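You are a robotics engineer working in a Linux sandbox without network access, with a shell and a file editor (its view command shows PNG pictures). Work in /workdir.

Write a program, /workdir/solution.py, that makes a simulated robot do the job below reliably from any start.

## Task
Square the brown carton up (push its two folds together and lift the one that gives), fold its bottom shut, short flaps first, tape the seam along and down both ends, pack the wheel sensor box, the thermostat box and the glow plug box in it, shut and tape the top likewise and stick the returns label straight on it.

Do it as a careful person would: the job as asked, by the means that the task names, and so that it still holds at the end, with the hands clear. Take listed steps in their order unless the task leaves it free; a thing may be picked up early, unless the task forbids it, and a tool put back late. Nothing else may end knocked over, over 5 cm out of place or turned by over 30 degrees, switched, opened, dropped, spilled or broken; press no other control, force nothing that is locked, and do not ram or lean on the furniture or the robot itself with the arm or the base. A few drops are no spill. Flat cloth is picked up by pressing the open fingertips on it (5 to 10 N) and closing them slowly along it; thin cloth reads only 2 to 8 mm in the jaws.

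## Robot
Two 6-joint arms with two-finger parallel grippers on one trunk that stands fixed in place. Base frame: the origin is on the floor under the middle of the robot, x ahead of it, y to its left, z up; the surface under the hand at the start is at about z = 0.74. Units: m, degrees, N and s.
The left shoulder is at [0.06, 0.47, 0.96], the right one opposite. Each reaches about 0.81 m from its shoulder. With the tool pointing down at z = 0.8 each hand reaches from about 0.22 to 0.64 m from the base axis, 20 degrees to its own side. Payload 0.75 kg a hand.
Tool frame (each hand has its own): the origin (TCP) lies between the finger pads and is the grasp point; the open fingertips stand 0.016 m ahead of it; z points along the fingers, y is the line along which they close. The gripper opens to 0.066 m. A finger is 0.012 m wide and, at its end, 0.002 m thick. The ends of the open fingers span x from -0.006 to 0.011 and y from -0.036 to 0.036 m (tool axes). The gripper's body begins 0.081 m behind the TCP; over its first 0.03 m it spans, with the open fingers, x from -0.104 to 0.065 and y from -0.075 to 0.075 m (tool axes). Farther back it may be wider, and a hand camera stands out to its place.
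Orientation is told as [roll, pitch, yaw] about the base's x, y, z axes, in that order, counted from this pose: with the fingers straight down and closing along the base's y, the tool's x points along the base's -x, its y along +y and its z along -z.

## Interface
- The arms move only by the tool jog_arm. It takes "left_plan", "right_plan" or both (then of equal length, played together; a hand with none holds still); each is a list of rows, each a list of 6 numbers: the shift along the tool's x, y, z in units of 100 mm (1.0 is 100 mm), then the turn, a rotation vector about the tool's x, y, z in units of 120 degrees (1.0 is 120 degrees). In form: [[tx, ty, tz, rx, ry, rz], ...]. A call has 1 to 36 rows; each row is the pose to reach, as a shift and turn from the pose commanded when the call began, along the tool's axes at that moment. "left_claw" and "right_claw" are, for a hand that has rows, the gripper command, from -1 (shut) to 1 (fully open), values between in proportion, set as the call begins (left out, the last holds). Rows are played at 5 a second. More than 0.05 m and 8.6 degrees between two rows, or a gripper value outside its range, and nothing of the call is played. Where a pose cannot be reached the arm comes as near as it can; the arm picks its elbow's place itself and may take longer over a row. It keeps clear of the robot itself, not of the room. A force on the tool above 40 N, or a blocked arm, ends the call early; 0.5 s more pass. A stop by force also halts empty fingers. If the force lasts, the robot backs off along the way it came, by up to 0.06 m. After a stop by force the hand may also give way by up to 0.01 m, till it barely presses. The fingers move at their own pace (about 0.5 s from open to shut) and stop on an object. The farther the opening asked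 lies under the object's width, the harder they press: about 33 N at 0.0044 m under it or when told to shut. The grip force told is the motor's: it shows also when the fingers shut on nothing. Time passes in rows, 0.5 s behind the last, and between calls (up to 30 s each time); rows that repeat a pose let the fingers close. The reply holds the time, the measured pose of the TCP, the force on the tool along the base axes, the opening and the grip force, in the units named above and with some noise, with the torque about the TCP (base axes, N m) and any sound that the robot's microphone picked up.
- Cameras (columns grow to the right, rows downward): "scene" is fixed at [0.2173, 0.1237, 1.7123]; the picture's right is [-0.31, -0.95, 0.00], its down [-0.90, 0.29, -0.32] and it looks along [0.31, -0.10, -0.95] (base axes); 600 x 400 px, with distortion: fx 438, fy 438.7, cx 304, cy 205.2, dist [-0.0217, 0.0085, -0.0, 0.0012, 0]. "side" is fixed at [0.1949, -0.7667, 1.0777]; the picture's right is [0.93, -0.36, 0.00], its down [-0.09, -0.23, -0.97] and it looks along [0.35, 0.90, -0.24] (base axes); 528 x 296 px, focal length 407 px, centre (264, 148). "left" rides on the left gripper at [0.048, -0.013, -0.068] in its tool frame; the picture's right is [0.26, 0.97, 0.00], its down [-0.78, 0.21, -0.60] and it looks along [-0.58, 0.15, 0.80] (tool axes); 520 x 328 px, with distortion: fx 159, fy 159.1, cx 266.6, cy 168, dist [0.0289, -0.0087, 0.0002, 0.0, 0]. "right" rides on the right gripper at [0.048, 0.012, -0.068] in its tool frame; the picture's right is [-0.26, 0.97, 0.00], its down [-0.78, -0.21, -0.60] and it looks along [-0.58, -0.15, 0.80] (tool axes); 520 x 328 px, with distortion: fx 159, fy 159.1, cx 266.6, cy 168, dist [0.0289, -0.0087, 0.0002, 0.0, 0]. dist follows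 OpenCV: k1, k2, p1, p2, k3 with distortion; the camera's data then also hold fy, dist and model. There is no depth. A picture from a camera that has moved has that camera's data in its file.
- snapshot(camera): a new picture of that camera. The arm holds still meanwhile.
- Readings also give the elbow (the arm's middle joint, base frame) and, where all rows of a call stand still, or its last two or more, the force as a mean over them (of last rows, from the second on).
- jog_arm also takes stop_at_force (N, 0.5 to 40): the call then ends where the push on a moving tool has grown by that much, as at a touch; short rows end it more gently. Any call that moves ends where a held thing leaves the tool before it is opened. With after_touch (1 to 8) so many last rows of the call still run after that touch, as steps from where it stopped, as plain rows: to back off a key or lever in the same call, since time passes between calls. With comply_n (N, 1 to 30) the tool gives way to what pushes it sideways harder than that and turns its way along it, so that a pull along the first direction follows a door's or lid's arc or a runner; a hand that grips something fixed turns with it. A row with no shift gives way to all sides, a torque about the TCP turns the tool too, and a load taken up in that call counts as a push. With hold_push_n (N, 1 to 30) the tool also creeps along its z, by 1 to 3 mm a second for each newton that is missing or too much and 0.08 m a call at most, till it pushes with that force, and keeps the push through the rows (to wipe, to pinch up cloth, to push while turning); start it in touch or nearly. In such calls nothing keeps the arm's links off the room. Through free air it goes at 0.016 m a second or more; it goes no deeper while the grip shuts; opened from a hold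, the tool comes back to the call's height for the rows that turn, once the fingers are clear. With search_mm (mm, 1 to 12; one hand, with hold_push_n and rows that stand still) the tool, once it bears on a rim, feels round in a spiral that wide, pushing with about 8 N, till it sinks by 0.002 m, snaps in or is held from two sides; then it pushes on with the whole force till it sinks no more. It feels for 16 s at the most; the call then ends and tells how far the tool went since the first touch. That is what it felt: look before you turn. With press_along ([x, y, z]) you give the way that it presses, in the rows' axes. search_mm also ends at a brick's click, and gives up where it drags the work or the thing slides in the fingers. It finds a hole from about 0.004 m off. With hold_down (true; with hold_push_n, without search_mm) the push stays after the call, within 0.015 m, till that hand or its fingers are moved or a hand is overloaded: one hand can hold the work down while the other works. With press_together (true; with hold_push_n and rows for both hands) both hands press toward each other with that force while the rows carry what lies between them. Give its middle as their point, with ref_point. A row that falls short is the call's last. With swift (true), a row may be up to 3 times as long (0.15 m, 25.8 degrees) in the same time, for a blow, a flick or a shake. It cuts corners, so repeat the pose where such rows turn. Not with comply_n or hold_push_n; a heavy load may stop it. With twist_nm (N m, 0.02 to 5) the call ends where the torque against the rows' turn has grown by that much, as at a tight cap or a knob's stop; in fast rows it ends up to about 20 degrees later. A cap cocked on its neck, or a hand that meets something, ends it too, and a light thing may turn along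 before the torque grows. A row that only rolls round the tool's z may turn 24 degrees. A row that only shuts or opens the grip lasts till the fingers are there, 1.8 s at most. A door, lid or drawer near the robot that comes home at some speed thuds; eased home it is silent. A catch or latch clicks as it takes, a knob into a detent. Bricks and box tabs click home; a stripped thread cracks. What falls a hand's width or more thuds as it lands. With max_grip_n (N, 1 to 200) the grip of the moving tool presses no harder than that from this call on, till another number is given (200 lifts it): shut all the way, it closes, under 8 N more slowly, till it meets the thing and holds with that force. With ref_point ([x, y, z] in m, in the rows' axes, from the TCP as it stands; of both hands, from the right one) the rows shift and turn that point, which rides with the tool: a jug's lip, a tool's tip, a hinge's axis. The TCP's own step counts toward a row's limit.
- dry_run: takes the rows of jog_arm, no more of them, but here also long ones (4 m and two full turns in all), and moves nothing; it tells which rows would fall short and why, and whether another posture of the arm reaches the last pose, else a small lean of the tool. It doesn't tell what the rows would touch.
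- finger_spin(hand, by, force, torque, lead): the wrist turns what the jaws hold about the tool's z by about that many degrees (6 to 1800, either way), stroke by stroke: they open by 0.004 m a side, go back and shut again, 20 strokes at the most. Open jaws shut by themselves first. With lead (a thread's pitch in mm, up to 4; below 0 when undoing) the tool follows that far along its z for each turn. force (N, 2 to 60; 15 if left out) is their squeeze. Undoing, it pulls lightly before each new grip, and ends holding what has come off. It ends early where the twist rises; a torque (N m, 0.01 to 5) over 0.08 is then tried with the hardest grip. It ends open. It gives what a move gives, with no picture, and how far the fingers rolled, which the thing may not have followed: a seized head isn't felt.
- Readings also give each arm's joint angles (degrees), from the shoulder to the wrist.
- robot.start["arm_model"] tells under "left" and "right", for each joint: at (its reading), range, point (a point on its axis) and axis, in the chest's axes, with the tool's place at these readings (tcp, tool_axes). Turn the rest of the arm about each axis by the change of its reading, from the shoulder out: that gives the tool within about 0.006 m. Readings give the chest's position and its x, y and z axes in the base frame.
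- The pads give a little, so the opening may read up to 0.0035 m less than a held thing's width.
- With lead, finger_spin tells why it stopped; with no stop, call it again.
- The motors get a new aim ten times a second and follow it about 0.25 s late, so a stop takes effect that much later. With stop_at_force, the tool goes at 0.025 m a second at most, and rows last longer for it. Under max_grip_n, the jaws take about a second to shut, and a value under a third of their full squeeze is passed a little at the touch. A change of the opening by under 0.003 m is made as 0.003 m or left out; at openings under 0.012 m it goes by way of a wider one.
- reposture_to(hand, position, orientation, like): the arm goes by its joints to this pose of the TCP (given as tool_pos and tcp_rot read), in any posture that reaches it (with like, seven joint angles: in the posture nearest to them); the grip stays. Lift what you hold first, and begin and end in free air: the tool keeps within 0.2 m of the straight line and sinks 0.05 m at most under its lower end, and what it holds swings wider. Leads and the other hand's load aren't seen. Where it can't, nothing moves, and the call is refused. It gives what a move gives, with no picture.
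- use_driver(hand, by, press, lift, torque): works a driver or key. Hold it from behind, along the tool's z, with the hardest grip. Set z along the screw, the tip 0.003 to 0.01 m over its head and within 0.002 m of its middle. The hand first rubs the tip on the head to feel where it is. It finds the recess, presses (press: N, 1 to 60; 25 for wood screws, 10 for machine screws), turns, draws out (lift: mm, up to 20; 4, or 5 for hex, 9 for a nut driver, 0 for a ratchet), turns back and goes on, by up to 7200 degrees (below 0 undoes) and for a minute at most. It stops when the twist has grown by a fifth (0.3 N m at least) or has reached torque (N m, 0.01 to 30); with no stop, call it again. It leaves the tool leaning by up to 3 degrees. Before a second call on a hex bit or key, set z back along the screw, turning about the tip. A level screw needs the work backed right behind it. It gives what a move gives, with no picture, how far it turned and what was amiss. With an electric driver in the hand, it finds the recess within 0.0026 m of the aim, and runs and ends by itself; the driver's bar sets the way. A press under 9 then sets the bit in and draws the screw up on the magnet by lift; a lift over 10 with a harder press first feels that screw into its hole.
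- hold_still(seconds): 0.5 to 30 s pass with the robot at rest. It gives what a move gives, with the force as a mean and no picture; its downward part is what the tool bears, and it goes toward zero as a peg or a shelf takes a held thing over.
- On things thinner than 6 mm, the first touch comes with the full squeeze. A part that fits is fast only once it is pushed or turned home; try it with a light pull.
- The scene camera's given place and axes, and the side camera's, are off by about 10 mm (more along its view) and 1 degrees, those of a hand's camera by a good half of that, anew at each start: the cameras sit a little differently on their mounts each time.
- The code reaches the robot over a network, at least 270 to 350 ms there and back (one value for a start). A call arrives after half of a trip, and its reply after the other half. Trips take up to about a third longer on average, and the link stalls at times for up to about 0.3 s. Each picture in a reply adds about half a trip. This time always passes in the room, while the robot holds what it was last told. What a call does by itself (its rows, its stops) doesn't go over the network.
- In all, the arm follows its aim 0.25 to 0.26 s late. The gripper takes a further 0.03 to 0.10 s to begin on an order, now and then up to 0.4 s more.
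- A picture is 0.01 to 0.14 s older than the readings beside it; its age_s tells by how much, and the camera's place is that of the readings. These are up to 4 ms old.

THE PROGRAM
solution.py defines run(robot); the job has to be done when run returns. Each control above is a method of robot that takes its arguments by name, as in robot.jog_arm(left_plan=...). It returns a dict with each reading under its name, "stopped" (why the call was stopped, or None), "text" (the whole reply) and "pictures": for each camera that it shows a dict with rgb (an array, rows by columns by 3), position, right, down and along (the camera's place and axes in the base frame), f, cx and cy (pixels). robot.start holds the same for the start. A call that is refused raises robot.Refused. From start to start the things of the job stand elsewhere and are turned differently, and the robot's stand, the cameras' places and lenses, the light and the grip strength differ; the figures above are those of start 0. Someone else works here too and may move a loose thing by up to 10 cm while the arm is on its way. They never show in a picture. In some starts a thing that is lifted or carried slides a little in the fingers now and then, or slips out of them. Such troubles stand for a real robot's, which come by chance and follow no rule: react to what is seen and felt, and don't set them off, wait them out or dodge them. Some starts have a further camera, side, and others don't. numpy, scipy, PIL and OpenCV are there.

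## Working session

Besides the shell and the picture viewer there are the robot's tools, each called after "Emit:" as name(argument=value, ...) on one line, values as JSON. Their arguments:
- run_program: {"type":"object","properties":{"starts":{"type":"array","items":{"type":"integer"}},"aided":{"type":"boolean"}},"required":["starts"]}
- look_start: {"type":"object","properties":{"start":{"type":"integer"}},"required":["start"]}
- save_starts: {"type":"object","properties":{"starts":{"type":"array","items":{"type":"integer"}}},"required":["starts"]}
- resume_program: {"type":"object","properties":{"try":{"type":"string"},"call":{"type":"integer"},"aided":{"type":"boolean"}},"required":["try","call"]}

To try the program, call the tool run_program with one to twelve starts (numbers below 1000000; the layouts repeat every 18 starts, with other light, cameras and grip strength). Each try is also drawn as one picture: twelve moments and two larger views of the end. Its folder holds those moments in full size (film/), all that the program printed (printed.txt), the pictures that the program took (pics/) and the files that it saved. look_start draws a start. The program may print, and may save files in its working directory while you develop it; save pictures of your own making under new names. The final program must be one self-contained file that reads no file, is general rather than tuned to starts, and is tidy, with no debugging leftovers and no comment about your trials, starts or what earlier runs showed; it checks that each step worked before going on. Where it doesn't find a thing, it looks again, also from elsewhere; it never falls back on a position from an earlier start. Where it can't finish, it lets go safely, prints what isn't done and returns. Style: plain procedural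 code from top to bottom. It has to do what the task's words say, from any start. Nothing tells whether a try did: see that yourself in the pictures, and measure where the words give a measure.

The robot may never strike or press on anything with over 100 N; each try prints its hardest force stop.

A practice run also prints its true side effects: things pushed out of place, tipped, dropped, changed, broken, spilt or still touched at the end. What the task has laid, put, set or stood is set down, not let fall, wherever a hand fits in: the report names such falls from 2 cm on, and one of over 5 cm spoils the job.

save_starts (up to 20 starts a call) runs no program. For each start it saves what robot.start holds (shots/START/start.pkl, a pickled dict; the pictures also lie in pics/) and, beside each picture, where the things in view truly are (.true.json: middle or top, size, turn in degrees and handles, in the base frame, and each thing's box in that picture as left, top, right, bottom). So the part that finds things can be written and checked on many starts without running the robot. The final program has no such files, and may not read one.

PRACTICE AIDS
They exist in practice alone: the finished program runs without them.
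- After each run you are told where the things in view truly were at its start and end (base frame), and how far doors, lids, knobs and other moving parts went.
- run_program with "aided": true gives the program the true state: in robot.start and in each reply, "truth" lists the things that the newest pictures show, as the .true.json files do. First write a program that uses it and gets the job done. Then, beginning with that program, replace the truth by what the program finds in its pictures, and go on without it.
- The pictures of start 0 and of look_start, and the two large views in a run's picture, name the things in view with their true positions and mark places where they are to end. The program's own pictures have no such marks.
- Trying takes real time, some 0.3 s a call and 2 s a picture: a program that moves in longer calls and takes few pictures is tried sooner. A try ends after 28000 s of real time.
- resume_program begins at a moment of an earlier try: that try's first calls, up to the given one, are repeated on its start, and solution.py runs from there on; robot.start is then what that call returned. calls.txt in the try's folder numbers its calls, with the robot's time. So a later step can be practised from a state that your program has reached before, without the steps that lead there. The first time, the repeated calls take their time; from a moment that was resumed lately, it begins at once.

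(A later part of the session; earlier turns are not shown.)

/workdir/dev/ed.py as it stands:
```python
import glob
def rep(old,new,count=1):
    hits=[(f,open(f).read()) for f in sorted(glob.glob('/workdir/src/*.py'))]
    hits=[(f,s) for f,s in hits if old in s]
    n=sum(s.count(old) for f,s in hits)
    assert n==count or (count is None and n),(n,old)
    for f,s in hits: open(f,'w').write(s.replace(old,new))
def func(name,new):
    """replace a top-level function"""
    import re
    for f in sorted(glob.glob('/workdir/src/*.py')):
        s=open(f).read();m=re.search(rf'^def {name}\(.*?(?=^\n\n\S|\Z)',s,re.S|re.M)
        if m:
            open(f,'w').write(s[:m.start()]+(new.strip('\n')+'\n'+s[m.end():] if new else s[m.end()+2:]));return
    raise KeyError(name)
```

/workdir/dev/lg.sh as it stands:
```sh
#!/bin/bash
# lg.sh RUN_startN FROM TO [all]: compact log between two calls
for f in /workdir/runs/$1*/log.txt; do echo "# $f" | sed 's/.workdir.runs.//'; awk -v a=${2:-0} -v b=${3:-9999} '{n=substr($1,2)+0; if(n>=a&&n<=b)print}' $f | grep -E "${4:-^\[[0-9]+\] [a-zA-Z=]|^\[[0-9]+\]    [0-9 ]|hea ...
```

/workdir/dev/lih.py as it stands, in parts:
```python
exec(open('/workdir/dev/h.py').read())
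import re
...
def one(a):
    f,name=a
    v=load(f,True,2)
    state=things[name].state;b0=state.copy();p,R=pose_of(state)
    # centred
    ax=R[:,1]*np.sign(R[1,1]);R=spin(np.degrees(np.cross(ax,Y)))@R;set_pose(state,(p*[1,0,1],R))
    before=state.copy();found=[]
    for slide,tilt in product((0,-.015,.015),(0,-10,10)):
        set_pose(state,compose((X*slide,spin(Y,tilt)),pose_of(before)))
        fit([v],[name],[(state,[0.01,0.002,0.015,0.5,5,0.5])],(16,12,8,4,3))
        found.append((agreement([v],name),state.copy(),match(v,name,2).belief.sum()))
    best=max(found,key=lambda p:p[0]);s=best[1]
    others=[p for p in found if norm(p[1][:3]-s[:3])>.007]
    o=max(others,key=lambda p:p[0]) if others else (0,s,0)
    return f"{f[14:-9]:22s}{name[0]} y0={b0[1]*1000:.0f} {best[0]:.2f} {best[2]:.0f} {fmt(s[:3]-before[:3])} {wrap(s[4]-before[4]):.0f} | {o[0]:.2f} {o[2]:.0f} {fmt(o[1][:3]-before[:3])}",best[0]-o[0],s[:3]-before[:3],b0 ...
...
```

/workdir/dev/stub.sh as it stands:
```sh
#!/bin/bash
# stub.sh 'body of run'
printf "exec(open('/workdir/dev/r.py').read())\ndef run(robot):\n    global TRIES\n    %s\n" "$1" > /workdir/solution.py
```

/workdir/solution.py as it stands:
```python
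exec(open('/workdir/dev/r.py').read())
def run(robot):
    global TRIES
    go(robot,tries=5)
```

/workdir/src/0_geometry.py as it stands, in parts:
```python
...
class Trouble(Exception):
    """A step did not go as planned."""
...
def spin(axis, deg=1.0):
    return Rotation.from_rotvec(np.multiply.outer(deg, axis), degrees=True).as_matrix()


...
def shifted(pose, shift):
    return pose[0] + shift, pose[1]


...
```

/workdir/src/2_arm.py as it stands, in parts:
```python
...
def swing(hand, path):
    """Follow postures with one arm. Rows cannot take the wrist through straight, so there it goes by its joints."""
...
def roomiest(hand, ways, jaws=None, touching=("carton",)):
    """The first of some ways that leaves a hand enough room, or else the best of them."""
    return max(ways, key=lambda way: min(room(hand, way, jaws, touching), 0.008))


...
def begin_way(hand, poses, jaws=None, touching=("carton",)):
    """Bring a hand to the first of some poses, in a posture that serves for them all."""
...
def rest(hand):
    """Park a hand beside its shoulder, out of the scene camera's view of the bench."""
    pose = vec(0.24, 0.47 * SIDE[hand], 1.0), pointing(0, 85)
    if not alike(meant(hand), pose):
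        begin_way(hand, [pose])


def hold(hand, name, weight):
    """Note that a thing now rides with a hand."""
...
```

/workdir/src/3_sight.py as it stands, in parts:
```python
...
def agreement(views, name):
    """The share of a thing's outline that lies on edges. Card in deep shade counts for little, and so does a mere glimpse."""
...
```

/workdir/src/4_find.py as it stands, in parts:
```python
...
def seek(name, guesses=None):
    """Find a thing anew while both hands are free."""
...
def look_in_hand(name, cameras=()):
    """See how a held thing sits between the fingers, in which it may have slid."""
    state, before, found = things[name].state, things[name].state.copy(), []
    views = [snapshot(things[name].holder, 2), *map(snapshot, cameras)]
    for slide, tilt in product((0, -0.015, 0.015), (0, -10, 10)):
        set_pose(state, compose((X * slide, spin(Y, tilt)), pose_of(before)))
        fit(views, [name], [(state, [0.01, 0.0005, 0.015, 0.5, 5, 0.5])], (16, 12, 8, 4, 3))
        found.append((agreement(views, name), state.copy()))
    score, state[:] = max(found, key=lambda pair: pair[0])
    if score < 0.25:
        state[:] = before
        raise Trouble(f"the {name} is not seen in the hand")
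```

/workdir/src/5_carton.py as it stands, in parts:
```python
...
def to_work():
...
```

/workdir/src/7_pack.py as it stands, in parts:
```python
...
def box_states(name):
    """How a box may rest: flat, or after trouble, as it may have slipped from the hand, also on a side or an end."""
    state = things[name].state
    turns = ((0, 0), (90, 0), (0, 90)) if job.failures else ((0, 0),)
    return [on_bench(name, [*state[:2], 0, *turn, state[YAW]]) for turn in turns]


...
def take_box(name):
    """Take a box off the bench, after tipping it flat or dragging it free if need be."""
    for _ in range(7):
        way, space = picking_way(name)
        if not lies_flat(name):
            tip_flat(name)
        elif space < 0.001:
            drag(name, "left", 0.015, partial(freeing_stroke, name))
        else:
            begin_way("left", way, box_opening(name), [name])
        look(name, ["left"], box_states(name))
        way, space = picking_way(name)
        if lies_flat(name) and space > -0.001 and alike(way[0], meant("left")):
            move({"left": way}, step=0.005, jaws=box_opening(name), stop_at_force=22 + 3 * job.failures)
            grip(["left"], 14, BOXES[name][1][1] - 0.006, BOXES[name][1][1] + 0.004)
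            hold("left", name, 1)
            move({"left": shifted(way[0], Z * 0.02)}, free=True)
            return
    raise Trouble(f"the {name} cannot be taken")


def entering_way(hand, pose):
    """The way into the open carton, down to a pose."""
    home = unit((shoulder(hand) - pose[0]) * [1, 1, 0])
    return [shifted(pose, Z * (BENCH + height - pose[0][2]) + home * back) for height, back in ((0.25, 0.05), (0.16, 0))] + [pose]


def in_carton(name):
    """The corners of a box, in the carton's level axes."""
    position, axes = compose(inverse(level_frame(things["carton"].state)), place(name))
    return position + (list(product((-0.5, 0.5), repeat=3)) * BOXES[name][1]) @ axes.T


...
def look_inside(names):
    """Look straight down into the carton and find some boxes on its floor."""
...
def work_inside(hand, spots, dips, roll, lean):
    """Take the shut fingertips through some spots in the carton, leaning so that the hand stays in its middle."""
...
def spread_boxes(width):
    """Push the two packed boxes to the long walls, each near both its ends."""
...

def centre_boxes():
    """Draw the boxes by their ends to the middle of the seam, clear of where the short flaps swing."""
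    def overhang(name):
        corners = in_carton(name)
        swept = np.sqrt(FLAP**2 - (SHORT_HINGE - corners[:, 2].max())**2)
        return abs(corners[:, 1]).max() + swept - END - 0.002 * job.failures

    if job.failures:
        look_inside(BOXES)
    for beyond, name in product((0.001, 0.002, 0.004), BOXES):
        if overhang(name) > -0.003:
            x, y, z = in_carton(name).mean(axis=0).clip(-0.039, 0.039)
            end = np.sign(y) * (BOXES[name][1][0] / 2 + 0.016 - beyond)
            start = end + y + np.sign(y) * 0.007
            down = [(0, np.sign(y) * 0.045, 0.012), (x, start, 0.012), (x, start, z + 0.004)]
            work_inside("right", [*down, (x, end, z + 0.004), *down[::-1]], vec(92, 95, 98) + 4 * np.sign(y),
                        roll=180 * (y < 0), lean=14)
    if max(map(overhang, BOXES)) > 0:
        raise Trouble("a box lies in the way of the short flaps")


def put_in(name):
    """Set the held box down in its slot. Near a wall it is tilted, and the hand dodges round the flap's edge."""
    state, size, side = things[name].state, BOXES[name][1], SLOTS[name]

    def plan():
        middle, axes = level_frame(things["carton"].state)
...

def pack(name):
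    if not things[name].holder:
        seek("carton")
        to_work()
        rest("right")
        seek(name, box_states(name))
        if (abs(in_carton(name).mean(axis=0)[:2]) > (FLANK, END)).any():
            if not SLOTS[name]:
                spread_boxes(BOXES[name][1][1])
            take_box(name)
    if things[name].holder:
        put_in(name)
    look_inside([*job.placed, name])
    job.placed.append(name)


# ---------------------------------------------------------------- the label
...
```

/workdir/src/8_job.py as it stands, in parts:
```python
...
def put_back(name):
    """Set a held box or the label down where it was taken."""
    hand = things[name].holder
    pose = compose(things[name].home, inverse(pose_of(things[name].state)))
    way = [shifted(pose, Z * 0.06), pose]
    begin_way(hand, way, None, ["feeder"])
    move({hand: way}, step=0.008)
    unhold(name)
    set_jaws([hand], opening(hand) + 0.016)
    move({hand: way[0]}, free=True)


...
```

```bash
cd /workdir && python3 - <<'EOF'
import sys
sys.path.insert(0,'/workdir/dev')
from ed import *
rep('''            hold("left", name, 1)
''','''            hold("left", name, 1)
            things[name].state[1] = 0
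''')
rep('''        fit(views, [name], [(state, [0.01, 0.0005, 0.015, 0.5, 5, 0.5])], (16, 12, 8, 4, 3))
        found.append((agreement(views, name), state.copy()))
''','''        fit(views, [name], [(state, [0.01, 0.002 if name in BOXES else 0.0005, 0.015, 0.5, 5, 0.5])], (16, 12, 8, 4, 3))
        found.append((agreement(views, name) - 6 * norm(state[:3] - before[:3]) * (name in BOXES), state.copy()))
''')
s=open('dev/lih.py').read()
s=s.replace("ax=R[:,1]*np.sign(R[1,1]);R=spin(np.degrees(np.cross(ax,Y)))@R;","").replace("found.append((agreement([v],name),","found.append((agreement([v],name)-6*norm(state[:3]-before[:3]),")
open('dev/lih.py','w').write(s)
EOF
OMP_NUM_THREADS=1 python3 dev/lih.py; grep -h "in hand gun" runs/113*/log.txt | sed 's/.*gun//; s/ true.*//' | tr '\n' ';'
```

```text
120
mean (1,2,22) sd (19,6,26) y0 sd 0.0017686783312096355 -0.2225477515208926
096_start206/s294     t y0=1 0.87 142 (2,-0,9) -0 | -0.03 3 (-18,0,3)
098_start241/s329     g y0=1 0.76 29 (7,1,6) -4 | 0.51 20 (16,1,6)
099_start209/s299     w y0=0 0.88 121 (4,1,7) -2 | 0.43 20 (-8,0,9)
099_start255/s340     g y0=-0 0.86 114 (4,-1,8) 2 | 0.49 27 (-6,-1,13)
099_start267/s311     w y0=3 0.75 36 (2,-0,13) -0 | 0.46 22 (-11,-0,13)
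099_start268/s356     t y0=0 0.87 133 (3,1,8) -3 | 0.27 17 (-9,1,14)
113_start1010/s377    g y0=-4 0.80 107 (-14,1,14) 1 | 0.67 54 (2,1,6)
113_start281/s322     t y0=0 0.77 33 (0,1,10) 1 | 0.29 13 (-9,-0,11)
 (-1,0,1) (0,1,-0) ; (2,-0,4) (-0,1,360) ; (-0,0,-2) (-0,-1,0) ; (1,-0,-3) (0,-1,-0) ; (3,-0,3) (-0,1,360) ; (-0,-0,-4) (0,-1,0) ; (-0,-0,-2) (0,-1,-0) ; (3,-0,6) (0,3,360) ; (-1,-0,-2) (-0,-1,0) ; (1,0,3) (-0,2,-0) ; (8,0,8) (-0,2,360) ; (-2,-0,-7) (-0,-2,0) ; (1,-0,5) (0,1,-0) ; (7,0,5) (-0,2,360) ; (0,-0,-5) (-0,-2,0) ; (-1,-0,7) (-0,1,0) ; (8,0,6) (-0,2,-0) ; (-1,-0,-16) (0,-5,360) ; (-1,-0,2) (-0,1,-0) ; (7,-0,-4) (0,-0,360) ; (1,0,19) (-0,6,0) ; (2,-0,-2) (0,-2,-0) ; (6,-0,-3) (-0,-0,360) ; (-3,-0,17) (-0,6,0) ; (1,0,-3) (-0,-0,-0) ; (7,-0,6) (0,2,360) ; (-5,-0,-7) (0,-2,0) ; (-1,-0,1) (-0,0,-0) ; (3,-0,9) (-0,3,360) ; (1,-0,-7) (-0,-2,0) ; (2,0,2) (-0,0,-0) ; (4,-0,5) (-0,2,360) ; (-0,0,-4) (-0,-2,0) ; (1,0,4) (-0,1,-0) ; (5,-0,-1) (-0,0,360) ; (-0,0,-2) (-0,-1,-360) ; (-0,0,-1) (0,-0,-0) ; (5,-0,0) (-0,0,360) ; (0,-0,-6) (-0,-2,0) ; (2,-0,-3) (-0,-1,0) ; (4,0,6) (0,2,-0) ; (0,0,-8) (-0,-2,360) ; (-2,-0,2) (-0,1,-0) ; (5,-0,5) (-0,2,360) ; (1,-0,-5) (-0,-2,0) ; (-0,-0,5) (-0,1,-0) ; (5,-0,2) (-0,1,360) ; (1,-0,-9) (0,-3,0) ; (4,-0,10) (-0,3,-0) ; (5,0,4) (-0,1,360) ; (0,-0,-5) (0,-2,0) ; (-1,0,-1) (0,0,-0) ; (4,-0,4) (-0,1,360) ; (-2,0,-8) (-0,-3,-0) ; (2,0,6) (-0,2,-0) ; (8,-0,6) (-0,2,360) ; (-0,-0,-6) (0,-2,0) ; (-0,-0,7) (-0,2,-0) ; (7,-0,6) (-0,2,360) ; (1,0,-7) (-0,-3,0) ; (2,-0,-0) (0,-0,-0) ; (5,-0,1) (-0,1,360) ; (-1,-0,-2) (-0,-1,0) ; (3,0,1) (0,1,-0) ; (1,-0,5) (-0,2,360) ; (-2,0,-10) (-0,-3,0) ;
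```

```bash
cd /workdir && python3 - <<'EOF'
import sys
sys.path.insert(0,'/workdir/dev')
from ed import *
rep('((0.25, 0.05), (0.16, 0))','((0.25, 0.05), (0.16, 0.01))')
func('centre_boxes','''
def centre_boxes():
    """Draw the boxes by their ends to the middle of the seam, clear of where the short flaps swing.

    A stroke that rises lifts an end that has sunk between the bottom's short flaps.
    """
    def overhang(name):
        corners = in_carton(name)
        swept = np.sqrt(FLAP**2 - (SHORT_HINGE - corners[:, 2].max())**2)
        return abs(corners[:, 1]).max() + swept - END - 0.002 * job.failures

    if job.failures:
        seek("carton")
        to_work()
        look_inside(BOXES)
    for (beyond, rise), name in product(((0.001, 0), (0.002, 0.008), (0.004, 0.01)), BOXES):
        if overhang(name) > -0.003:
            x, y, z = in_carton(name).mean(axis=0).clip(-0.039, 0.039) + Z * 0.004
            end = np.sign(y) * (BOXES[name][1][0] / 2 + 0.016 - beyond)
            start = end + y + np.sign(y) * 0.007
            down = [(0, np.sign(y) * 0.045, 0.012), (x, start, 0.012), (x, start, z - rise)]
            work_inside("right", [*down, (x, end, z + rise), *down[::-1]], vec(92, 95, 98) + 4 * np.sign(y),
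                        roll=180 * (y < 0), lean=14)
    if max(map(overhang, BOXES)) > 0:
        raise Trouble("a box lies in the way of the short flaps")
''')
func('pack','''
def pack(name):
    if things[name].holder:
        put_back(name)
    seek("carton")
    to_work()
    rest("right")
    seek(name, box_states(name))
    if (abs(in_carton(name).mean(axis=0)[:2]) > (FLANK, END)).any():
        if not SLOTS[name]:
            spread_boxes(BOXES[name][1][1])
        take_box(name)
        put_in(name)
    look_inside([*job.placed, name])
    job.placed.append(name)
''')
rep('''    way = [shifted(pose, Z * 0.06), pose]
    begin_way(hand, way, None, ["feeder"])
''','''    ways = [[shifted(pose, vec(-nearer, 0, height)) for height in (0.06, 0)] for nearer in (0, 0.02, 0.04)]
    way = roomiest(hand, ways, None, ["feeder"])
    begin_way(hand, way, None, ["feeder"])
''')
EOF
dev/stub.sh "go(robot,'113_start261',9,11,tries=2)"
```

```text
(no output)
```

Emit:
resume_program(try="113_start261", call=356, aided=true)

```text
start 261: the program ran to its end; ended at 1374 s after 110 calls; force stops 0; side effects: none; picture: runs/114_start261/film.png
truly, at the start (base frame, m): brown carton middle [0.48, 0.065, 0.742], turned -90.0 degrees; wheel sensor box middle [0.595, 0.383, 0.758], turned -8.0 degrees; brown carton inside top [0.435, 0.065, 0.828], turned -90.0 degrees; thermostat box middle [0.481, 0.369, 0.76], turned -150.0 degrees; glow plug box middle [0.596, 0.251, 0.754], turned -46.0 degrees; returns label middle [0.405, -0.33, 0.815], turned -90.0 degrees; brown carton back bottom flap middle [0.386, -0.105, 0.752], turned to 0.0 degrees (shut 90.0, open 0.0); brown carton back wall middle [0.48, -0.105, 0.752], turned to 178.0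 degrees (shut 90.0, open 0.0); brown carton front bottom flap middle [0.386, 0.065, 0.742], turned to 0.0 degrees (shut 90.0, open 0.0); brown carton left bottom flap middle [0.39, 0.1, 0.749], turned to 0.0 degrees (shut 90.0, open 0.0); brown carton left wall middle [0.48, 0.1, 0.749], turned to 2.0 degrees (shut 90.0, open 0.0); brown carton back top flap middle [0.574, -0.105, 0.752], turned to 0.0 degrees (shut 90.0, open 0.0); brown carton right top flap middle [0.57, -0.14, 0.745], turned to -0.0 degrees (shut 90.0, open 0.0); label feeder middle [0.431, -0.33, 0.777], turned -90.0 degrees; brown carton front top flap middle [0.574, 0.065, 0.742], turned to 0.0 degrees (shut 90.0, open 0.0); brown carton left top flap middle [0.57, 0.1, 0.749], turned to 0.0 degrees (shut 90.0, open 0.0)
truly, at the end (base frame, m): brown carton middle [0.467, 0.005, 0.792], turned -54.0 degrees; wheel sensor box middle [0.362, -0.091, 0.764], turned -49.0 degrees; brown carton inside top [0.396, -0.045, 0.748], turned -54.0 degrees; thermostat box middle [0.441, -0.009, 0.765], turned 126.0 degrees; glow plug box middle [0.398, -0.05, 0.761], turned -54.0 degrees; returns label middle [0.405, -0.33, 0.815], turned -90.0 degrees; label feeder middle [0.431, -0.33, 0.777], turned -90.0 degrees; brown carton back top flap middle [0.328, -0.102, 0.886], turned to -1.4 degrees (shut 90.0, open 0.0); brown carton right top flap middle [0.469, -0.146, 0.882], turned to 0.8 degrees (shut 90.0, open 0.0); brown carton back wall middle [0.329, -0.101, 0.792], turned to 92.2 degrees (shut 90.0, open 0.0); brown carton left top flap middle [0.327, 0.05, 0.882], turned to 1.0 degrees (shut 90.0, open 0.0); brown carton right wall middle [0.469, -0.147, 0.792], turned to 87.8 degrees (shut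 90.0, open 0.0); red tape gun middle [0.622, -0.412, 0.769], turned -98.0 degrees
truly, parts that move: brown carton back bottom flap turns from 90 (shut) to 0 (open) degrees: 0 at the start, 0 to 90.3 on the way, 90 at the end; brown carton back wall turns from 90 (shut) to 0 (open) degrees: 178 at the start, 45 to 178 on the way, 92.2 at the end; brown carton front bottom flap turns from 90 (shut) to 0 (open) degrees: 0 at the start, -0.5 to 90.3 on the way, 90 at the end; brown carton left bottom flap turns from 90 (shut) to 0 (open) degrees: 0 at the start, -1 to 151.1 on the way, 89.7 at the end; brown carton left wall turns from 90 (shut) to 0 (open) degrees: 2 at the start, 2 to 135 on the way, 87.8 at the end; brown carton back top flap turns from 90 (shut) to 0 (open) degrees: 0 at the start, -3.6 to 1.1 on the way, -1.4 at the end; brown carton right top flap turns from 90 (shut) to 0 (open) degrees: -0 at the start, -0 to 1.4 on the way, 0.8 at the end; brown carton front top flap turns from 90 (shut) to 0 (open) degrees: 0 at the start, -1 to 13.6 on the way, -1 at the end
[396] Trouble while centring the boxes: a box lies in the way of the short flaps.
[463] Trouble while centring the boxes: a box lies in the way of the short flaps.
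[466] Not done: centring the boxes, folding the top's short flaps
```

```bash
cd /workdir && dev/lg.sh 114 0 999 "inside \(|scan|look carton" | cut -c1-160
```

```text
# 114_start261/log.txt
[369] carton sl 0.76 (426,-46,792) 0 360 35 88 1/1/0/1 | true (424,-46,792) 0 360 36 88 1/1/-1/-1
[369] inside (-54,-13)/(-57,-13,-1) (58,7)/(58,7,-2) (-1,-1)/(-3,-1,-0) (-26,30)
[381] carton sl 0.78 (413,-45,792) 0 360 34 89 1/1/0/0 | true (411,-46,792) 0 360 34 88 1/1/-1/-1
[381] inside (-53,-13)/(-56,-13,-1) (58,7)/(58,7,-2) (-2,-1)/(-3,-1,-0) (-24,30)
[393] carton sl 0.73 (402,-44,792) 0 360 32 87 1/0/-1/0 | true (399,-44,792) 0 360 32 88 1/1/-1/-1
[393] inside (-52,-12)/(-56,-13,-1) (57,6)/(57,7,-2) (-2,-1)/(-3,-1,-0) (-25,29)
[398] carton s 0.77 (401,-44,792) 0 360 32 88 0/0/-1/0 | true (399,-44,792) 0 360 32 88 1/1/-1/-1
[407] carton slr 0.68 (401,-44,792) 0 360 32 88 1/1/-2/-1 | true (399,-44,792) 0 360 32 88 1/1/-1/-1
[416] carton slr 0.65 (435,-54,792) 0 360 39 88 1/1/-2/-2 | true (433,-54,792) 0 360 38 88 1/1/-1/-1
[423] carton sl 0.73 (435,-53,792) 0 360 39 89 2/0/-1/0 | true (433,-54,792) 0 360 38 88 1/1/-1/-1
[423] inside (-52,-13)/(-56,-14,-1) (57,6)/(57,8,-2) (-2,-2)/(-3,-1,-0) (-24,30)
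[436] carton sl 0.76 (421,-50,792) 0 360 38 89 2/0/-1/0 | true (418,-50,792) 0 360 38 88 1/1/-1/-1
[436] inside (-51,-13)/(-55,-14,-1) (57,6)/(57,7,-2) (-2,-2)/(-2,-1,-0) (-24,29)
[448] carton sl 0.76 (412,-49,792) 0 360 36 89 2/-1/-1/0 | true (410,-51,792) 0 360 36 88 1/1/-1/-1
[448] inside (-52,-14)/(-54,-14,-1) (57,5)/(58,7,-2) (-1,-2)/(-2,-2,-0) (-23,29)
[460] carton sl 0.74 (400,-46,792) 0 360 36 89 2/-1/-1/0 | true (398,-48,792) 0 360 36 88 1/1/-1/-1
[460] inside (-51,-15)/(-54,-14,-1) (57,5)/(58,7,-2) (-0,-3)/(-1,-2,-0) (-23,30)
```

```bash
cd /workdir && python3 - <<'EOF'
import sys
sys.path.insert(0,'/workdir/dev')
from ed import *
func('centre_boxes','''
def centre_boxes():
    """Draw the boxes by their ends to the middle of the seam, clear of where the short flaps swing."""
    def overhang(name):
        corners = in_carton(name)
        swept = np.sqrt(FLAP**2 - (SHORT_HINGE - corners[:, 2].max())**2)
        return abs(corners[:, 1]).max() + swept - END - 0.004 * job.failures

    if job.failures:
        seek("carton")
        to_work()
        look_inside(BOXES)
    for beyond, name in product((0.001, 0.003), BOXES):
        if overhang(name) > -0.003:
            x, y, z = in_carton(name).mean(axis=0).clip(-0.039, 0.039)
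            end = np.sign(y) * (BOXES[name][1][0] / 2 + 0.016 - beyond)
            start = end + y + np.sign(y) * 0.007
            down = [(0, np.sign(y) * 0.045, 0.012), (x, start, 0.012), (x, start, z + 0.004)]
            work_inside("right", [*down, (x, end, z + 0.004), *down[::-1]], vec(92, 95, 98) + 4 * np.sign(y),
                        roll=180 * (y < 0), lean=14)
    if max(map(overhang, BOXES)) > 0:
        raise Trouble("a box lies in the way of the short flaps")
''')
EOF
dev/stub.sh "at(robot,'114_start261/s423'); D.step=10; TRIES=2; work_through(STEPS[10:11]); attempt('long',fold_long_flaps)"
```

```text
(no output)
```

Emit:
resume_program(try="114_start261", call=423, aided=true)

```text
start 261: the program ran to its end; ended at 1337 s after 53 calls; force stops 0; side effects: returns carton front top is still touched; returns carton back top is still touched; picture: runs/115_start261/film.png
truly, at the start (base frame, m): brown carton middle [0.48, 0.065, 0.742], turned -90.0 degrees; wheel sensor box middle [0.595, 0.383, 0.758], turned -8.0 degrees; brown carton inside top [0.435, 0.065, 0.828], turned -90.0 degrees; thermostat box middle [0.481, 0.369, 0.76], turned -150.0 degrees; glow plug box middle [0.596, 0.251, 0.754], turned -46.0 degrees; returns label middle [0.405, -0.33, 0.815], turned -90.0 degrees; brown carton back bottom flap middle [0.386, -0.105, 0.752], turned to 0.0 degrees (shut 90.0, open 0.0); brown carton back wall middle [0.48, -0.105, 0.752], turned to 178.0 degrees (shut 90.0, open 0.0); brown carton front bottom flap middle [0.386, 0.065, 0.742], turned to 0.0 degrees (shut 90.0, open 0.0); brown carton left bottom flap middle [0.39, 0.1, 0.749], turned to 0.0 degrees (shut 90.0, open 0.0); brown carton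 left wall middle [0.48, 0.1, 0.749], turned to 2.0 degrees (shut 90.0, open 0.0); brown carton back top flap middle [0.574, -0.105, 0.752], turned to 0.0 degrees (shut 90.0, open 0.0); brown carton right top flap middle [0.57, -0.14, 0.745], turned to -0.0 degrees (shut 90.0, open 0.0); label feeder middle [0.431, -0.33, 0.777], turned -90.0 degrees; brown carton front top flap middle [0.574, 0.065, 0.742], turned to 0.0 degrees (shut 90.0, open 0.0); brown carton left top flap middle [0.57, 0.1, 0.749], turned to 0.0 degrees (shut 90.0, open 0.0)
truly, at the end (base frame, m): brown carton middle [0.52, 0.008, 0.792], turned -58.0 degrees; wheel sensor box middle [0.408, -0.082, 0.764], turned -55.0 degrees; glow plug box middle [0.446, -0.044, 0.761], turned -58.0 degrees; returns label middle [0.405, -0.33, 0.815], turned -90.0 degrees; brown carton left top flap middle [0.408, 0.027, 0.837], turned to 93.5 degrees (shut 90.0, open 0.0); brown carton front top flap middle [0.484, -0.015, 0.843], turned to 90.3 degrees (shut 90.0, open 0.0); brown carton left wall middle [0.384, 0.063, 0.792], turned to 87.7 degrees (shut 90.0, open 0.0); brown carton back top flap middle [0.368, -0.094, 0.885], turned to -12.5 degrees (shut 90.0, open 0.0); brown carton back wall middle [0.376, -0.089, 0.792], turned to 92.3 degrees (shut 90.0, open 0.0); brown carton back bottom flap middle [0.413, -0.066, 0.742], turned to 90.0 degrees (shut 90.0, open 0.0); brown carton right top flap middle [0.488, -0.108, 0.839], turned to 90.0 degrees (shut 90.0, open 0.0); brown carton right bottom flap middle [0.488, -0.108, 0.745], turned to 89.7 degrees (shut 90.0, open 0.0); brown carton right wall middle [0.512, -0.144, 0.792], turned to 87.7 degrees (shut 90.0, open 0.0); label feeder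 middle [0.431, -0.33, 0.777], turned -90.0 degrees; carton leaflet middle [0.849, -0.04, 0.873], turned -90.0 degrees
truly, parts that move: brown carton back bottom flap turns from 90 (shut) to 0 (open) degrees: 0 at the start, 0 to 90.1 on the way, 90 at the end; brown carton back wall turns from 90 (shut) to 0 (open) degrees: 178 at the start, 92.2 to 178 on the way, 92.3 at the end; brown carton front bottom flap turns from 90 (shut) to 0 (open) degrees: 0 at the start, 0 to 90.1 on the way, 90 at the end; brown carton left bottom flap turns from 90 (shut) to 0 (open) degrees: 0 at the start, 0 to 89.8 on the way, 89.7 at the end; brown carton left wall turns from 90 (shut) to 0 (open) degrees: 2 at the start, 2 to 87.8 on the way, 87.7 at the end; brown carton back top flap turns from 90 (shut) to 0 (open) degrees: 0 at the start, -12.5 to 0 on the way, -12.5 at the end; brown carton right top flap turns from 90 (shut) to 0 (open) degrees: -0 at the start, -0 to 129.8 on the way, 90 at the end; brown carton front top flap turns from 90 (shut) to 0 (open) degrees: 0 at the start, -1 to 90.3 on the way, 90.3 at the end
[441] Trouble while folding the top's short flaps: a short flap springs up again.
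[457] Trouble while folding the top's short flaps: a short flap springs up again.
[460] Not done: folding the top's short flaps
[476] Trouble while long: the carton is not seen where it should be.
```

```bash
cd /workdir && grep -v "travel\|set_jaws" runs/115*/log.txt | cut -c1-200
```

```text
[424] look carton s 0.74 (435,-53,792) 0 360 38 88 90/90/90/90 1/1/-2/-2 | true (433,-54,792) 0 360 38 88 90/?/90/90 1/1/-1/-1 2s
[432] look carton slr 0.73 (435,-54,792) 0 360 39 88 90/90/90/90 1/0/-2/0 | true (433,-54,792) 0 360 38 88 90/90/?/? 1/1/-1/-1 2s
[433]   . fold_short_flaps:37 lF=(9,-12,1) o=0.0 rF=(-11,2,10) o=0.0
[434]   . fold_short_flaps:38
[435]   . fold_short_flaps:39 lF=(5,-7,-2) o=0.0 rF=(-11,-4,-1) o=0.0
[438] look carton slr 0.72 (438,-53,792) 0 360 40 88 90/90/90/90 93/93/-1/-1 | true (435,-54,792) 0 360 40 88 90/90/90/90 93/79/-1/-1 2s
[438] scan (438,-53,792) 0 360 40 88 90/90/90/90 94/78/-1/-1 | true (435,-54,792) 0 360 40 88 90/90/90/90 93/79/-1/-1
[438] raised at fold_short_flaps:44
[438] == cp t438 t=1243
[441] state (438,-53,792) 0 360 40 88 90/90/90/90 94/78/-1/-1 | true (435,-54,792) 0 360 40 88 90/90/90/90 93/79/-1/-1
[441] Trouble while folding the top's short flaps: a short flap springs up again.
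[442]   . back_off:42
[443] look carton s 0.83 (437,-53,792) 0 360 40 88 90/90/90/90 94/77/-2/0 | true (435,-54,792) 0 360 40 88 90/90/90/90 93/79/-1/-1 2s
[448] look carton slr 0.78 (437,-53,792) 0 360 40 88 90/90/90/90 94/78/-2/0 | true (435,-54,792) 0 360 40 88 90/90/90/? 93/79/-1/-1 2s
[449]   . fold_short_flaps:37 lF=(10,-14,-1) o=0.0 rF=(-4,6,10) o=0.0
[450]   . fold_short_flaps:38
[451]   . fold_short_flaps:39 lF=(5,-8,-2) o=0.0 rF=(-11,-5,-1) o=0.0
[454] look carton slr 0.73 (438,-53,792) 0 360 40 88 90/90/90/90 93/93/-1/0 | true (435,-54,792) 0 360 40 88 90/90/90/90 94/79/-1/-1 2s
[454] scan (438,-53,792) 0 360 40 88 90/90/90/90 94/78/-1/0 | true (435,-54,792) 0 360 40 88 90/90/90/90 94/79/-1/-1
[454] raised at fold_short_flaps:44
[454] == cp t454 t=1285
[457] state (438,-53,792) 0 360 40 88 90/90/90/90 94/78/-1/0 | true (435,-54,792) 0 360 40 88 90/90/90/90 94/79/-1/-1
[457] Trouble while folding the top's short flaps: a short flap springs up again.
[458]   . back_off:42
[458] == cp 13 t=1294
[460] Not done: folding the top's short flaps
[467] look carton slr 0.72 (437,-53,792) 0 360 40 88 90/90/90/90 94/77/-1/0 | true (435,-54,792) 0 360 40 88 90/90/90/90 94/79/-1/-1 2s
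[468]   . fold_long_flaps:67 lF=(11,19,27) o=51.6 rF=(-15,-11,10) o=0.0
[469]   . fold_long_flaps:69 lF=(10,18,28) o=51.2
[470]   . fold_long_flaps:70 rF=(4,6,-3) o=0.0
[473] look carton slr FAIL (437,-53,792) 0 360 40 88 90/90/90/90 90/90/90/90 | true (448,-40,792) 0 360 32 88 ?/90/90/90 94/90/-12/90 2s
[473] look carton lsr FAIL (437,-53,792) 0 360 40 88 90/90/90/90 90/90/90/90 | true (448,-40,792) 0 360 32 88 ?/90/90/90 94/90/-12/90 2s
[473] look carton rsl FAIL (437,-53,792) 0 360 40 88 90/90/90/90 90/90/90/90 | true (448,-40,792) 0 360 32 88 ?/90/90/90 94/90/-12/90 2s
[473] raised at fold_long_flaps:71>look:59
[473] == cp t473 t=1328
[476] state (437,-53,792) 0 360 40 88 90/90/90/90 90/90/90/90 | true (448,-40,792) 0 360 32 88 ?/90/90/? 94/90/-12/90
[476] Trouble while long: the carton is not seen where it should be.
```

```bash
cd /workdir && python3 - <<'EOF'
import sys
sys.path.insert(0,'/workdir/dev')
from ed import *
func('centre_boxes','''
def centre_boxes():
    """Bring the boxes to the middle of the seam, clear of where the short flaps swing.

    A box is drawn by its outer end. If its inner end has sunk between the bottom's flaps, a drag on its top tips that up.
    """
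    def overhang(name):
        corners = in_carton(name)
        swept = np.sqrt(FLAP**2 - (SHORT_HINGE - corners[:, 2].max())**2)
        return abs(corners[:, 1]).max() + swept - END - 0.001 * job.failures

    if job.failures:
        seek("carton")
        to_work()
        look_inside(BOXES)
    for on_top, name in product((False, True, False), BOXES):
        if overhang(name) > -0.003:
            (x, y, z), half = in_carton(name).mean(axis=0).clip(-0.039, 0.039), BOXES[name][1] / 2
            if on_top:
                start, end, z = half[0] + abs(y) - 0.006, half[0] - 0.014, z + half[2] - 0.007
            else:
                start, end, z = half[0] + abs(y) + 0.022, half[0] + 0.015 - 0.002 * bool(job.failures), z + 0.004
            down = [(0, 0.045, 0.012), (x, start, 0.012), (x, start, z)]
            back = [(x, end + 0.006, 0.012), down[0]] if on_top else down[::-1]
            work_inside("right", np.array([*down, (x, end, z), *back]) * (1, np.sign(y), 1),
                        vec(92, 95, 98) + 4 * np.sign(y), roll=180 * (y < 0), lean=14)
    if max(map(overhang, BOXES)) > 0:
        raise Trouble("a box lies in the way of the short flaps")
''')
EOF
dev/stub.sh "at(robot,'114_start261/s423'); D.step=9; TRIES=1; work_through(STEPS[9:10])"
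```

```text
(no output)
```

Emit:
resume_program(try="114_start261", call=423, aided=true)

```text
start 261: the program ran to its end; ended at 1367 s after 42 calls; force stops 0; side effects: none; picture: runs/116_start261/film.png
truly, at the start (base frame, m): brown carton middle [0.48, 0.065, 0.742], turned -90.0 degrees; wheel sensor box middle [0.595, 0.383, 0.758], turned -8.0 degrees; brown carton inside top [0.435, 0.065, 0.828], turned -90.0 degrees; thermostat box middle [0.481, 0.369, 0.76], turned -150.0 degrees; glow plug box middle [0.596, 0.251, 0.754], turned -46.0 degrees; returns label middle [0.405, -0.33, 0.815], turned -90.0 degrees; brown carton back bottom flap middle [0.386, -0.105, 0.752], turned to 0.0 degrees (shut 90.0, open 0.0); brown carton back wall middle [0.48, -0.105, 0.752], turned to 178.0 degrees (shut 90.0, open 0.0); brown carton front bottom flap middle [0.386, 0.065, 0.742], turned to 0.0 degrees (shut 90.0, open 0.0); brown carton left bottom flap middle [0.39, 0.1, 0.749], turned to 0.0 degrees (shut 90.0, open 0.0); brown carton left wall middle [0.48, 0.1, 0.749], turned to 2.0 degrees (shut 90.0, open 0.0); brown carton back top flap middle [0.574, -0.105, 0.752], turned to 0.0 degrees (shut 90.0, open 0.0); brown carton right top flap middle [0.57, -0.14, 0.745], turned to -0.0 degrees (shut 90.0, open 0.0); label feeder middle [0.431, -0.33, 0.777], turned -90.0 degrees; brown carton front top flap middle [0.574, 0.065, 0.742], turned to 0.0 degrees (shut 90.0, open 0.0); brown carton left top flap middle [0.57, 0.1, 0.749], turned to 0.0 degrees (shut 90.0, open 0.0)
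truly, at the end (base frame, m): brown carton middle [0.472, 0.005, 0.792], turned -53.0 degrees; wheel sensor box middle [0.369, -0.093, 0.764], turned -48.0 degrees; brown carton inside top [0.402, -0.047, 0.748], turned -53.0 degrees; thermostat box middle [0.446, -0.009, 0.765], turned 127.0 degrees; glow plug box middle [0.405, -0.054, 0.761], turned -52.0 degrees; returns label middle [0.405, -0.33, 0.815], turned -90.0 degrees; label feeder middle [0.431, -0.33, 0.777], turned -90.0 degrees; brown carton back top flap middle [0.336, -0.104, 0.886], turned to -1.5 degrees (shut 90.0, open 0.0); brown carton right top flap middle [0.477, -0.146, 0.882], turned to 0.8 degrees (shut 90.0, open 0.0); brown carton back wall middle [0.336, -0.104, 0.792], turned to 92.2 degrees (shut 90.0, open 0.0); brown carton left top flap middle [0.332, 0.048, 0.882], turned to 1.0 degrees (shut 90.0, open 0.0)
truly, parts that move: brown carton back bottom flap turns from 90 (shut) to 0 (open) degrees: 0 at the start, 0 to 90 on the way, 90 at the end; brown carton back wall turns from 90 (shut) to 0 (open) degrees: 178 at the start, 92.2 to 178 on the way, 92.2 at the end; brown carton front bottom flap turns from 90 (shut) to 0 (open) degrees: 0 at the start, 0 to 90 on the way, 90 at the end; brown carton left bottom flap turns from 90 (shut) to 0 (open) degrees: 0 at the start, 0 to 89.7 on the way, 89.7 at the end; brown carton left wall turns from 90 (shut) to 0 (open) degrees: 2 at the start, 2 to 87.8 on the way, 87.8 at the end; brown carton back top flap turns from 90 (shut) to 0 (open) degrees: 0 at the start, -1.5 to 0 on the way, -1.5 at the end; brown carton right top flap turns from 90 (shut) to 0 (open) degrees: -0 at the start, -0 to 0.8 on the way, 0.8 at the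 end; brown carton front top flap turns from 90 (shut) to 0 (open) degrees: 0 at the start, -1 to 0 on the way, -1 at the end
[462] Trouble while centring the boxes: a box lies in the way of the short flaps.
[465] Not done: centring the boxes
```

```bash
cd /workdir && dev/lg.sh 116 0 999 "inside \(|look carton|work_inside:14[45] " | cut -c1-160
```

```text
# 116_start261/log.txt
[428] . centre_boxes:188>work_inside:144 rF=(-7,-8,2) o=0.0
[429] . centre_boxes:188>work_inside:145 rF=(10,11,-3) o=0.0
[430] . centre_boxes:188>work_inside:145 rF=(8,7,-2) o=0.0
[436] carton sl 0.77 (425,-59,792) 0 360 38 89 1/0/-2/0 | true (422,-60,792) 0 360 38 88 1/1/-1/-1
[436] inside (-53,-13)/(-55,-14,-1) (57,7)/(58,7,-2) (-1,-4)/(-2,-4,-0) (-24,29)
[440] . centre_boxes:188>work_inside:144 rF=(-3,-2,2) o=0.0
[441] . centre_boxes:188>work_inside:145 rF=(8,9,-2) o=0.0
[447] carton sl 0.74 (415,-53,792) 0 360 38 89 1/0/-2/0 | true (413,-54,792) 0 360 38 88 1/1/-1/-1
[447] inside (-52,-14)/(-55,-13,-1) (57,6)/(58,7,-2) (-1,-4)/(-1,-4,-0) (-22,30)
[451] . centre_boxes:188>work_inside:144 rF=(-8,-8,1) o=0.0
[452] . centre_boxes:188>work_inside:145 rF=(8,9,-3) o=0.0
[453] . centre_boxes:188>work_inside:145 rF=(8,11,-2) o=0.0
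[459] carton sl 0.75 (406,-48,792) 0 360 37 89 2/-1/-1/0 | true (404,-50,792) 0 360 37 88 1/1/-1/-1
[459] inside (-53,-15)/(-54,-14,-1) (57,6)/(58,7,-2) (-1,-5)/(-2,-4,-0) (-22,29)
```

```bash
cd /workdir && python3 - <<'EOF'
import sys
sys.path.insert(0,'/workdir/dev')
from ed import *
func('centre_boxes','''
def centre_boxes():
    """Draw the boxes by their ends to the middle of the seam, clear of where the short flaps swing."""
    def overhang(name):
        corners = in_carton(name)
        swept = np.sqrt(FLAP**2 - (SHORT_HINGE - corners[:, 2].max())**2)
        return abs(corners[:, 1]).max() + swept - END - 0.002 * job.failures

    if job.failures:
        seek("carton")
        to_work()
        look_inside(BOXES)
    for beyond, name in product((0.001, 0.002, 0.004), BOXES):
        if overhang(name) > -0.003:
            x, y, z = in_carton(name).mean(axis=0).clip(-0.039, 0.039)
            end = np.sign(y) * (BOXES[name][1][0] / 2 + 0.016 - beyond)
            start = end + y + np.sign(y) * 0.007
            down = [(0, np.sign(y) * 0.045, 0.012), (x, start, 0.012), (x, start, z + 0.004)]
            work_inside("right", [*down, (x, end, z + 0.004), *down[::-1]], vec(92, 95, 98) + 4 * np.sign(y),
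                        roll=180 * (y < 0), lean=14)
    if max(map(overhang, BOXES)) > 0:
        raise Trouble("a box lies in the way of the short flaps")
''')
EOF
dev/stub.sh "retry(robot,'113_start1010','t368',8,10)"; dev/lg.sh 113_start273 55 110 "look carton|pin_lower|square_up:1[23][0-9] " | cut -c1-170
```

```text
# 113_start273/log.txt
[59] carton slr 0.89 (371,47,747) 0 90 20 2 | true (370,43,747) 0 90 20 2
[62] carton s 0.90 (499,-27,747) 0 90 10 2 | true (498,-32,747) 0 90 9 2
[71] carton slr 0.91 (499,-27,747) 0 90 10 2 | true (498,-32,747) 0 90 9 2
[72] . square_up:124>pin_lower_layer:106 lF=(-4,6,4) o=0.0
[73] . square_up:124>pin_lower_layer:107 lF=(-4,8,10) o=0.0
[74] . square_up:124>pin_lower_layer:109 lF=(2,-7,-5) o=0.0
[75] . square_up:124>pin_lower_layer:110 lF=(-2,5,5) o=0.0
[76] . square_up:124>pin_lower_layer:112 lF=(-3,7,13) o=0.0
[77] . square_up:126 rF=(3,1,3) o=0.0
[78] . square_up:128 rF=(-9,-7,2) o=0.0
[80] . square_up:130 rF=(9,3,-3) o=0.0
[81] . square_up:133 lF=(3,-7,-4) o=0.0
[85] carton slr 0.90 (504,-27,747) 0 90 8 2 | true (504,-32,747) 0 90 7 2
[92] carton s 0.93 (504,-27,747) 0 90 8 2 | true (504,-32,747) 0 90 7 2
[97] carton slr 0.90 (504,-27,747) 0 90 8 2 | true (504,-32,747) 0 90 7 2
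[98] . square_up:124>pin_lower_layer:106 lF=(-2,6,4) o=0.0
[99] . square_up:124>pin_lower_layer:107 lF=(-4,10,9) o=0.0
[100] . square_up:124>pin_lower_layer:109 lF=(3,-7,-6) o=0.0
[101] . square_up:124>pin_lower_layer:110 lF=(-2,3,4) o=0.0
[102] . square_up:124>pin_lower_layer:112 lF=(-4,7,14) o=0.0
[103] . square_up:126 rF=(2,0,2) o=0.0
[104] . square_up:128 rF=(-9,-8,3) o=0.0
[106] . square_up:130 rF=(10,4,-3) o=0.0
[107] . square_up:133 lF=(2,-6,-4) o=0.0
```

Emit:
resume_program(try="113_start1010", call=368, aided=true)

```text
start 1010: the program ran to its end; ended at 1066 s after 35 calls; force stops 0; side effects: none; picture: runs/117_start1010/film.png
truly, at the start (base frame, m): wheel sensor box middle [0.355, 0.306, 0.758], turned 128.0 degrees; brown carton inside top [0.435, 0.065, 0.828], turned -90.0 degrees; thermostat box middle [0.467, 0.246, 0.76], turned 22.0 degrees; glow plug box middle [0.65, 0.334, 0.754], turned 60.0 degrees; returns label middle [0.405, -0.33, 0.815], turned -90.0 degrees; brown carton back bottom flap middle [0.386, -0.105, 0.752], turned to 0.0 degrees (shut 90.0, open 0.0); brown carton front bottom flap middle [0.386, 0.065, 0.742], turned to 0.0 degrees (shut 90.0, open 0.0); brown carton left bottom flap middle [0.39, 0.1, 0.749], turned to 0.0 degrees (shut 90.0, open 0.0); brown carton back wall middle [0.48, -0.105, 0.752], turned to 178.0 degrees (shut 90.0, open 0.0); brown carton left wall middle [0.48, 0.1, 0.749], turned to 2.0 degrees (shut 90.0, open 0.0); label feeder middle [0.431, -0.33, 0.777], turned -90.0 degrees; brown carton left top flap middle [0.57, 0.1, 0.749], turned to 0.0 degrees (shut 90.0, open 0.0); brown carton back top flap middle [0.574, -0.105, 0.752], turned to 0.0 degrees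 (shut 90.0, open 0.0); brown carton right top flap middle [0.57, -0.14, 0.745], turned to -0.0 degrees (shut 90.0, open 0.0)
truly, at the end (base frame, m): brown carton middle [0.502, 0.014, 0.792], turned -54.0 degrees; wheel sensor box middle [0.388, -0.073, 0.765], turned 127.0 degrees; brown carton inside top [0.432, -0.037, 0.748], turned -54.0 degrees; thermostat box middle [0.479, -0.013, 0.766], turned -53.0 degrees; glow plug box middle [0.432, -0.041, 0.761], turned -55.0 degrees; returns label middle [0.405, -0.33, 0.815], turned -90.0 degrees; brown carton left top flap middle [0.363, 0.059, 0.882], turned to 1.1 degrees (shut 90.0, open 0.0); brown carton front top flap middle [0.503, 0.014, 0.886], turned to -1.4 degrees (shut 90.0, open 0.0); brown carton back top flap middle [0.365, -0.091, 0.886], turned to 1.2 degrees (shut 90.0, open 0.0); brown carton right top flap middle [0.505, -0.138, 0.882], turned to 0.3 degrees (shut 90.0, open 0.0); brown carton left wall middle [0.362, 0.06, 0.792], turned to 88.2 degrees (shut 90.0, open 0.0); brown carton back wall middle [0.364, -0.092, 0.792], turned to 91.8 degrees (shut 90.0, open 0.0); brown carton left bottom flap middle [0.388, 0.025, 0.745], turned to 89.8 degrees (shut 90.0, open 0.0); brown carton front bottom flap middle [0.467, -0.012, 0.742], turned to 90.1 degrees (shut 90.0, open 0.0); brown carton back bottom flap middle [0.399, -0.067, 0.742], turned to 90.1 degrees (shut 90.0, open 0.0); brown carton right wall middle [0.505, -0.138, 0.792], turned to 88.2 degrees (shut 90.0, open 0.0)
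truly, parts that move: brown carton back bottom flap turns from 90 (shut) to 0 (open) degrees: 0 at the start, -1.7 to 90.2 on the way, 90.1 at the end; brown carton front bottom flap turns from 90 (shut) to 0 (open) degrees: 0 at the start, -2 to 90.3 on the way, 90.1 at the end; brown carton left bottom flap turns from 90 (shut) to 0 (open) degrees: 0 at the start, -2.2 to 141.5 on the way, 89.8 at the end; brown carton back wall turns from 90 (shut) to 0 (open) degrees: 178 at the start, 45 to 178 on the way, 91.8 at the end; brown carton left wall turns from 90 (shut) to 0 (open) degrees: 2 at the start, 2 to 135 on the way, 88.2 at the end; brown carton left top flap turns from 90 (shut) to 0 (open) degrees: 0 at the start, -2.4 to 1.2 on the way, 1.1 at the end; brown carton back top flap turns from 90 (shut) to 0 (open) degrees: 0 at the start, -2.5 to 2.2 on the way, 1.2 at the end; brown carton right top flap turns from 90 (shut) to 0 (open) degrees: -0 at the start, -1.1 to 0.8 on the way, 0.3 at the end
[403] The carton is packed, taped and labelled.
```

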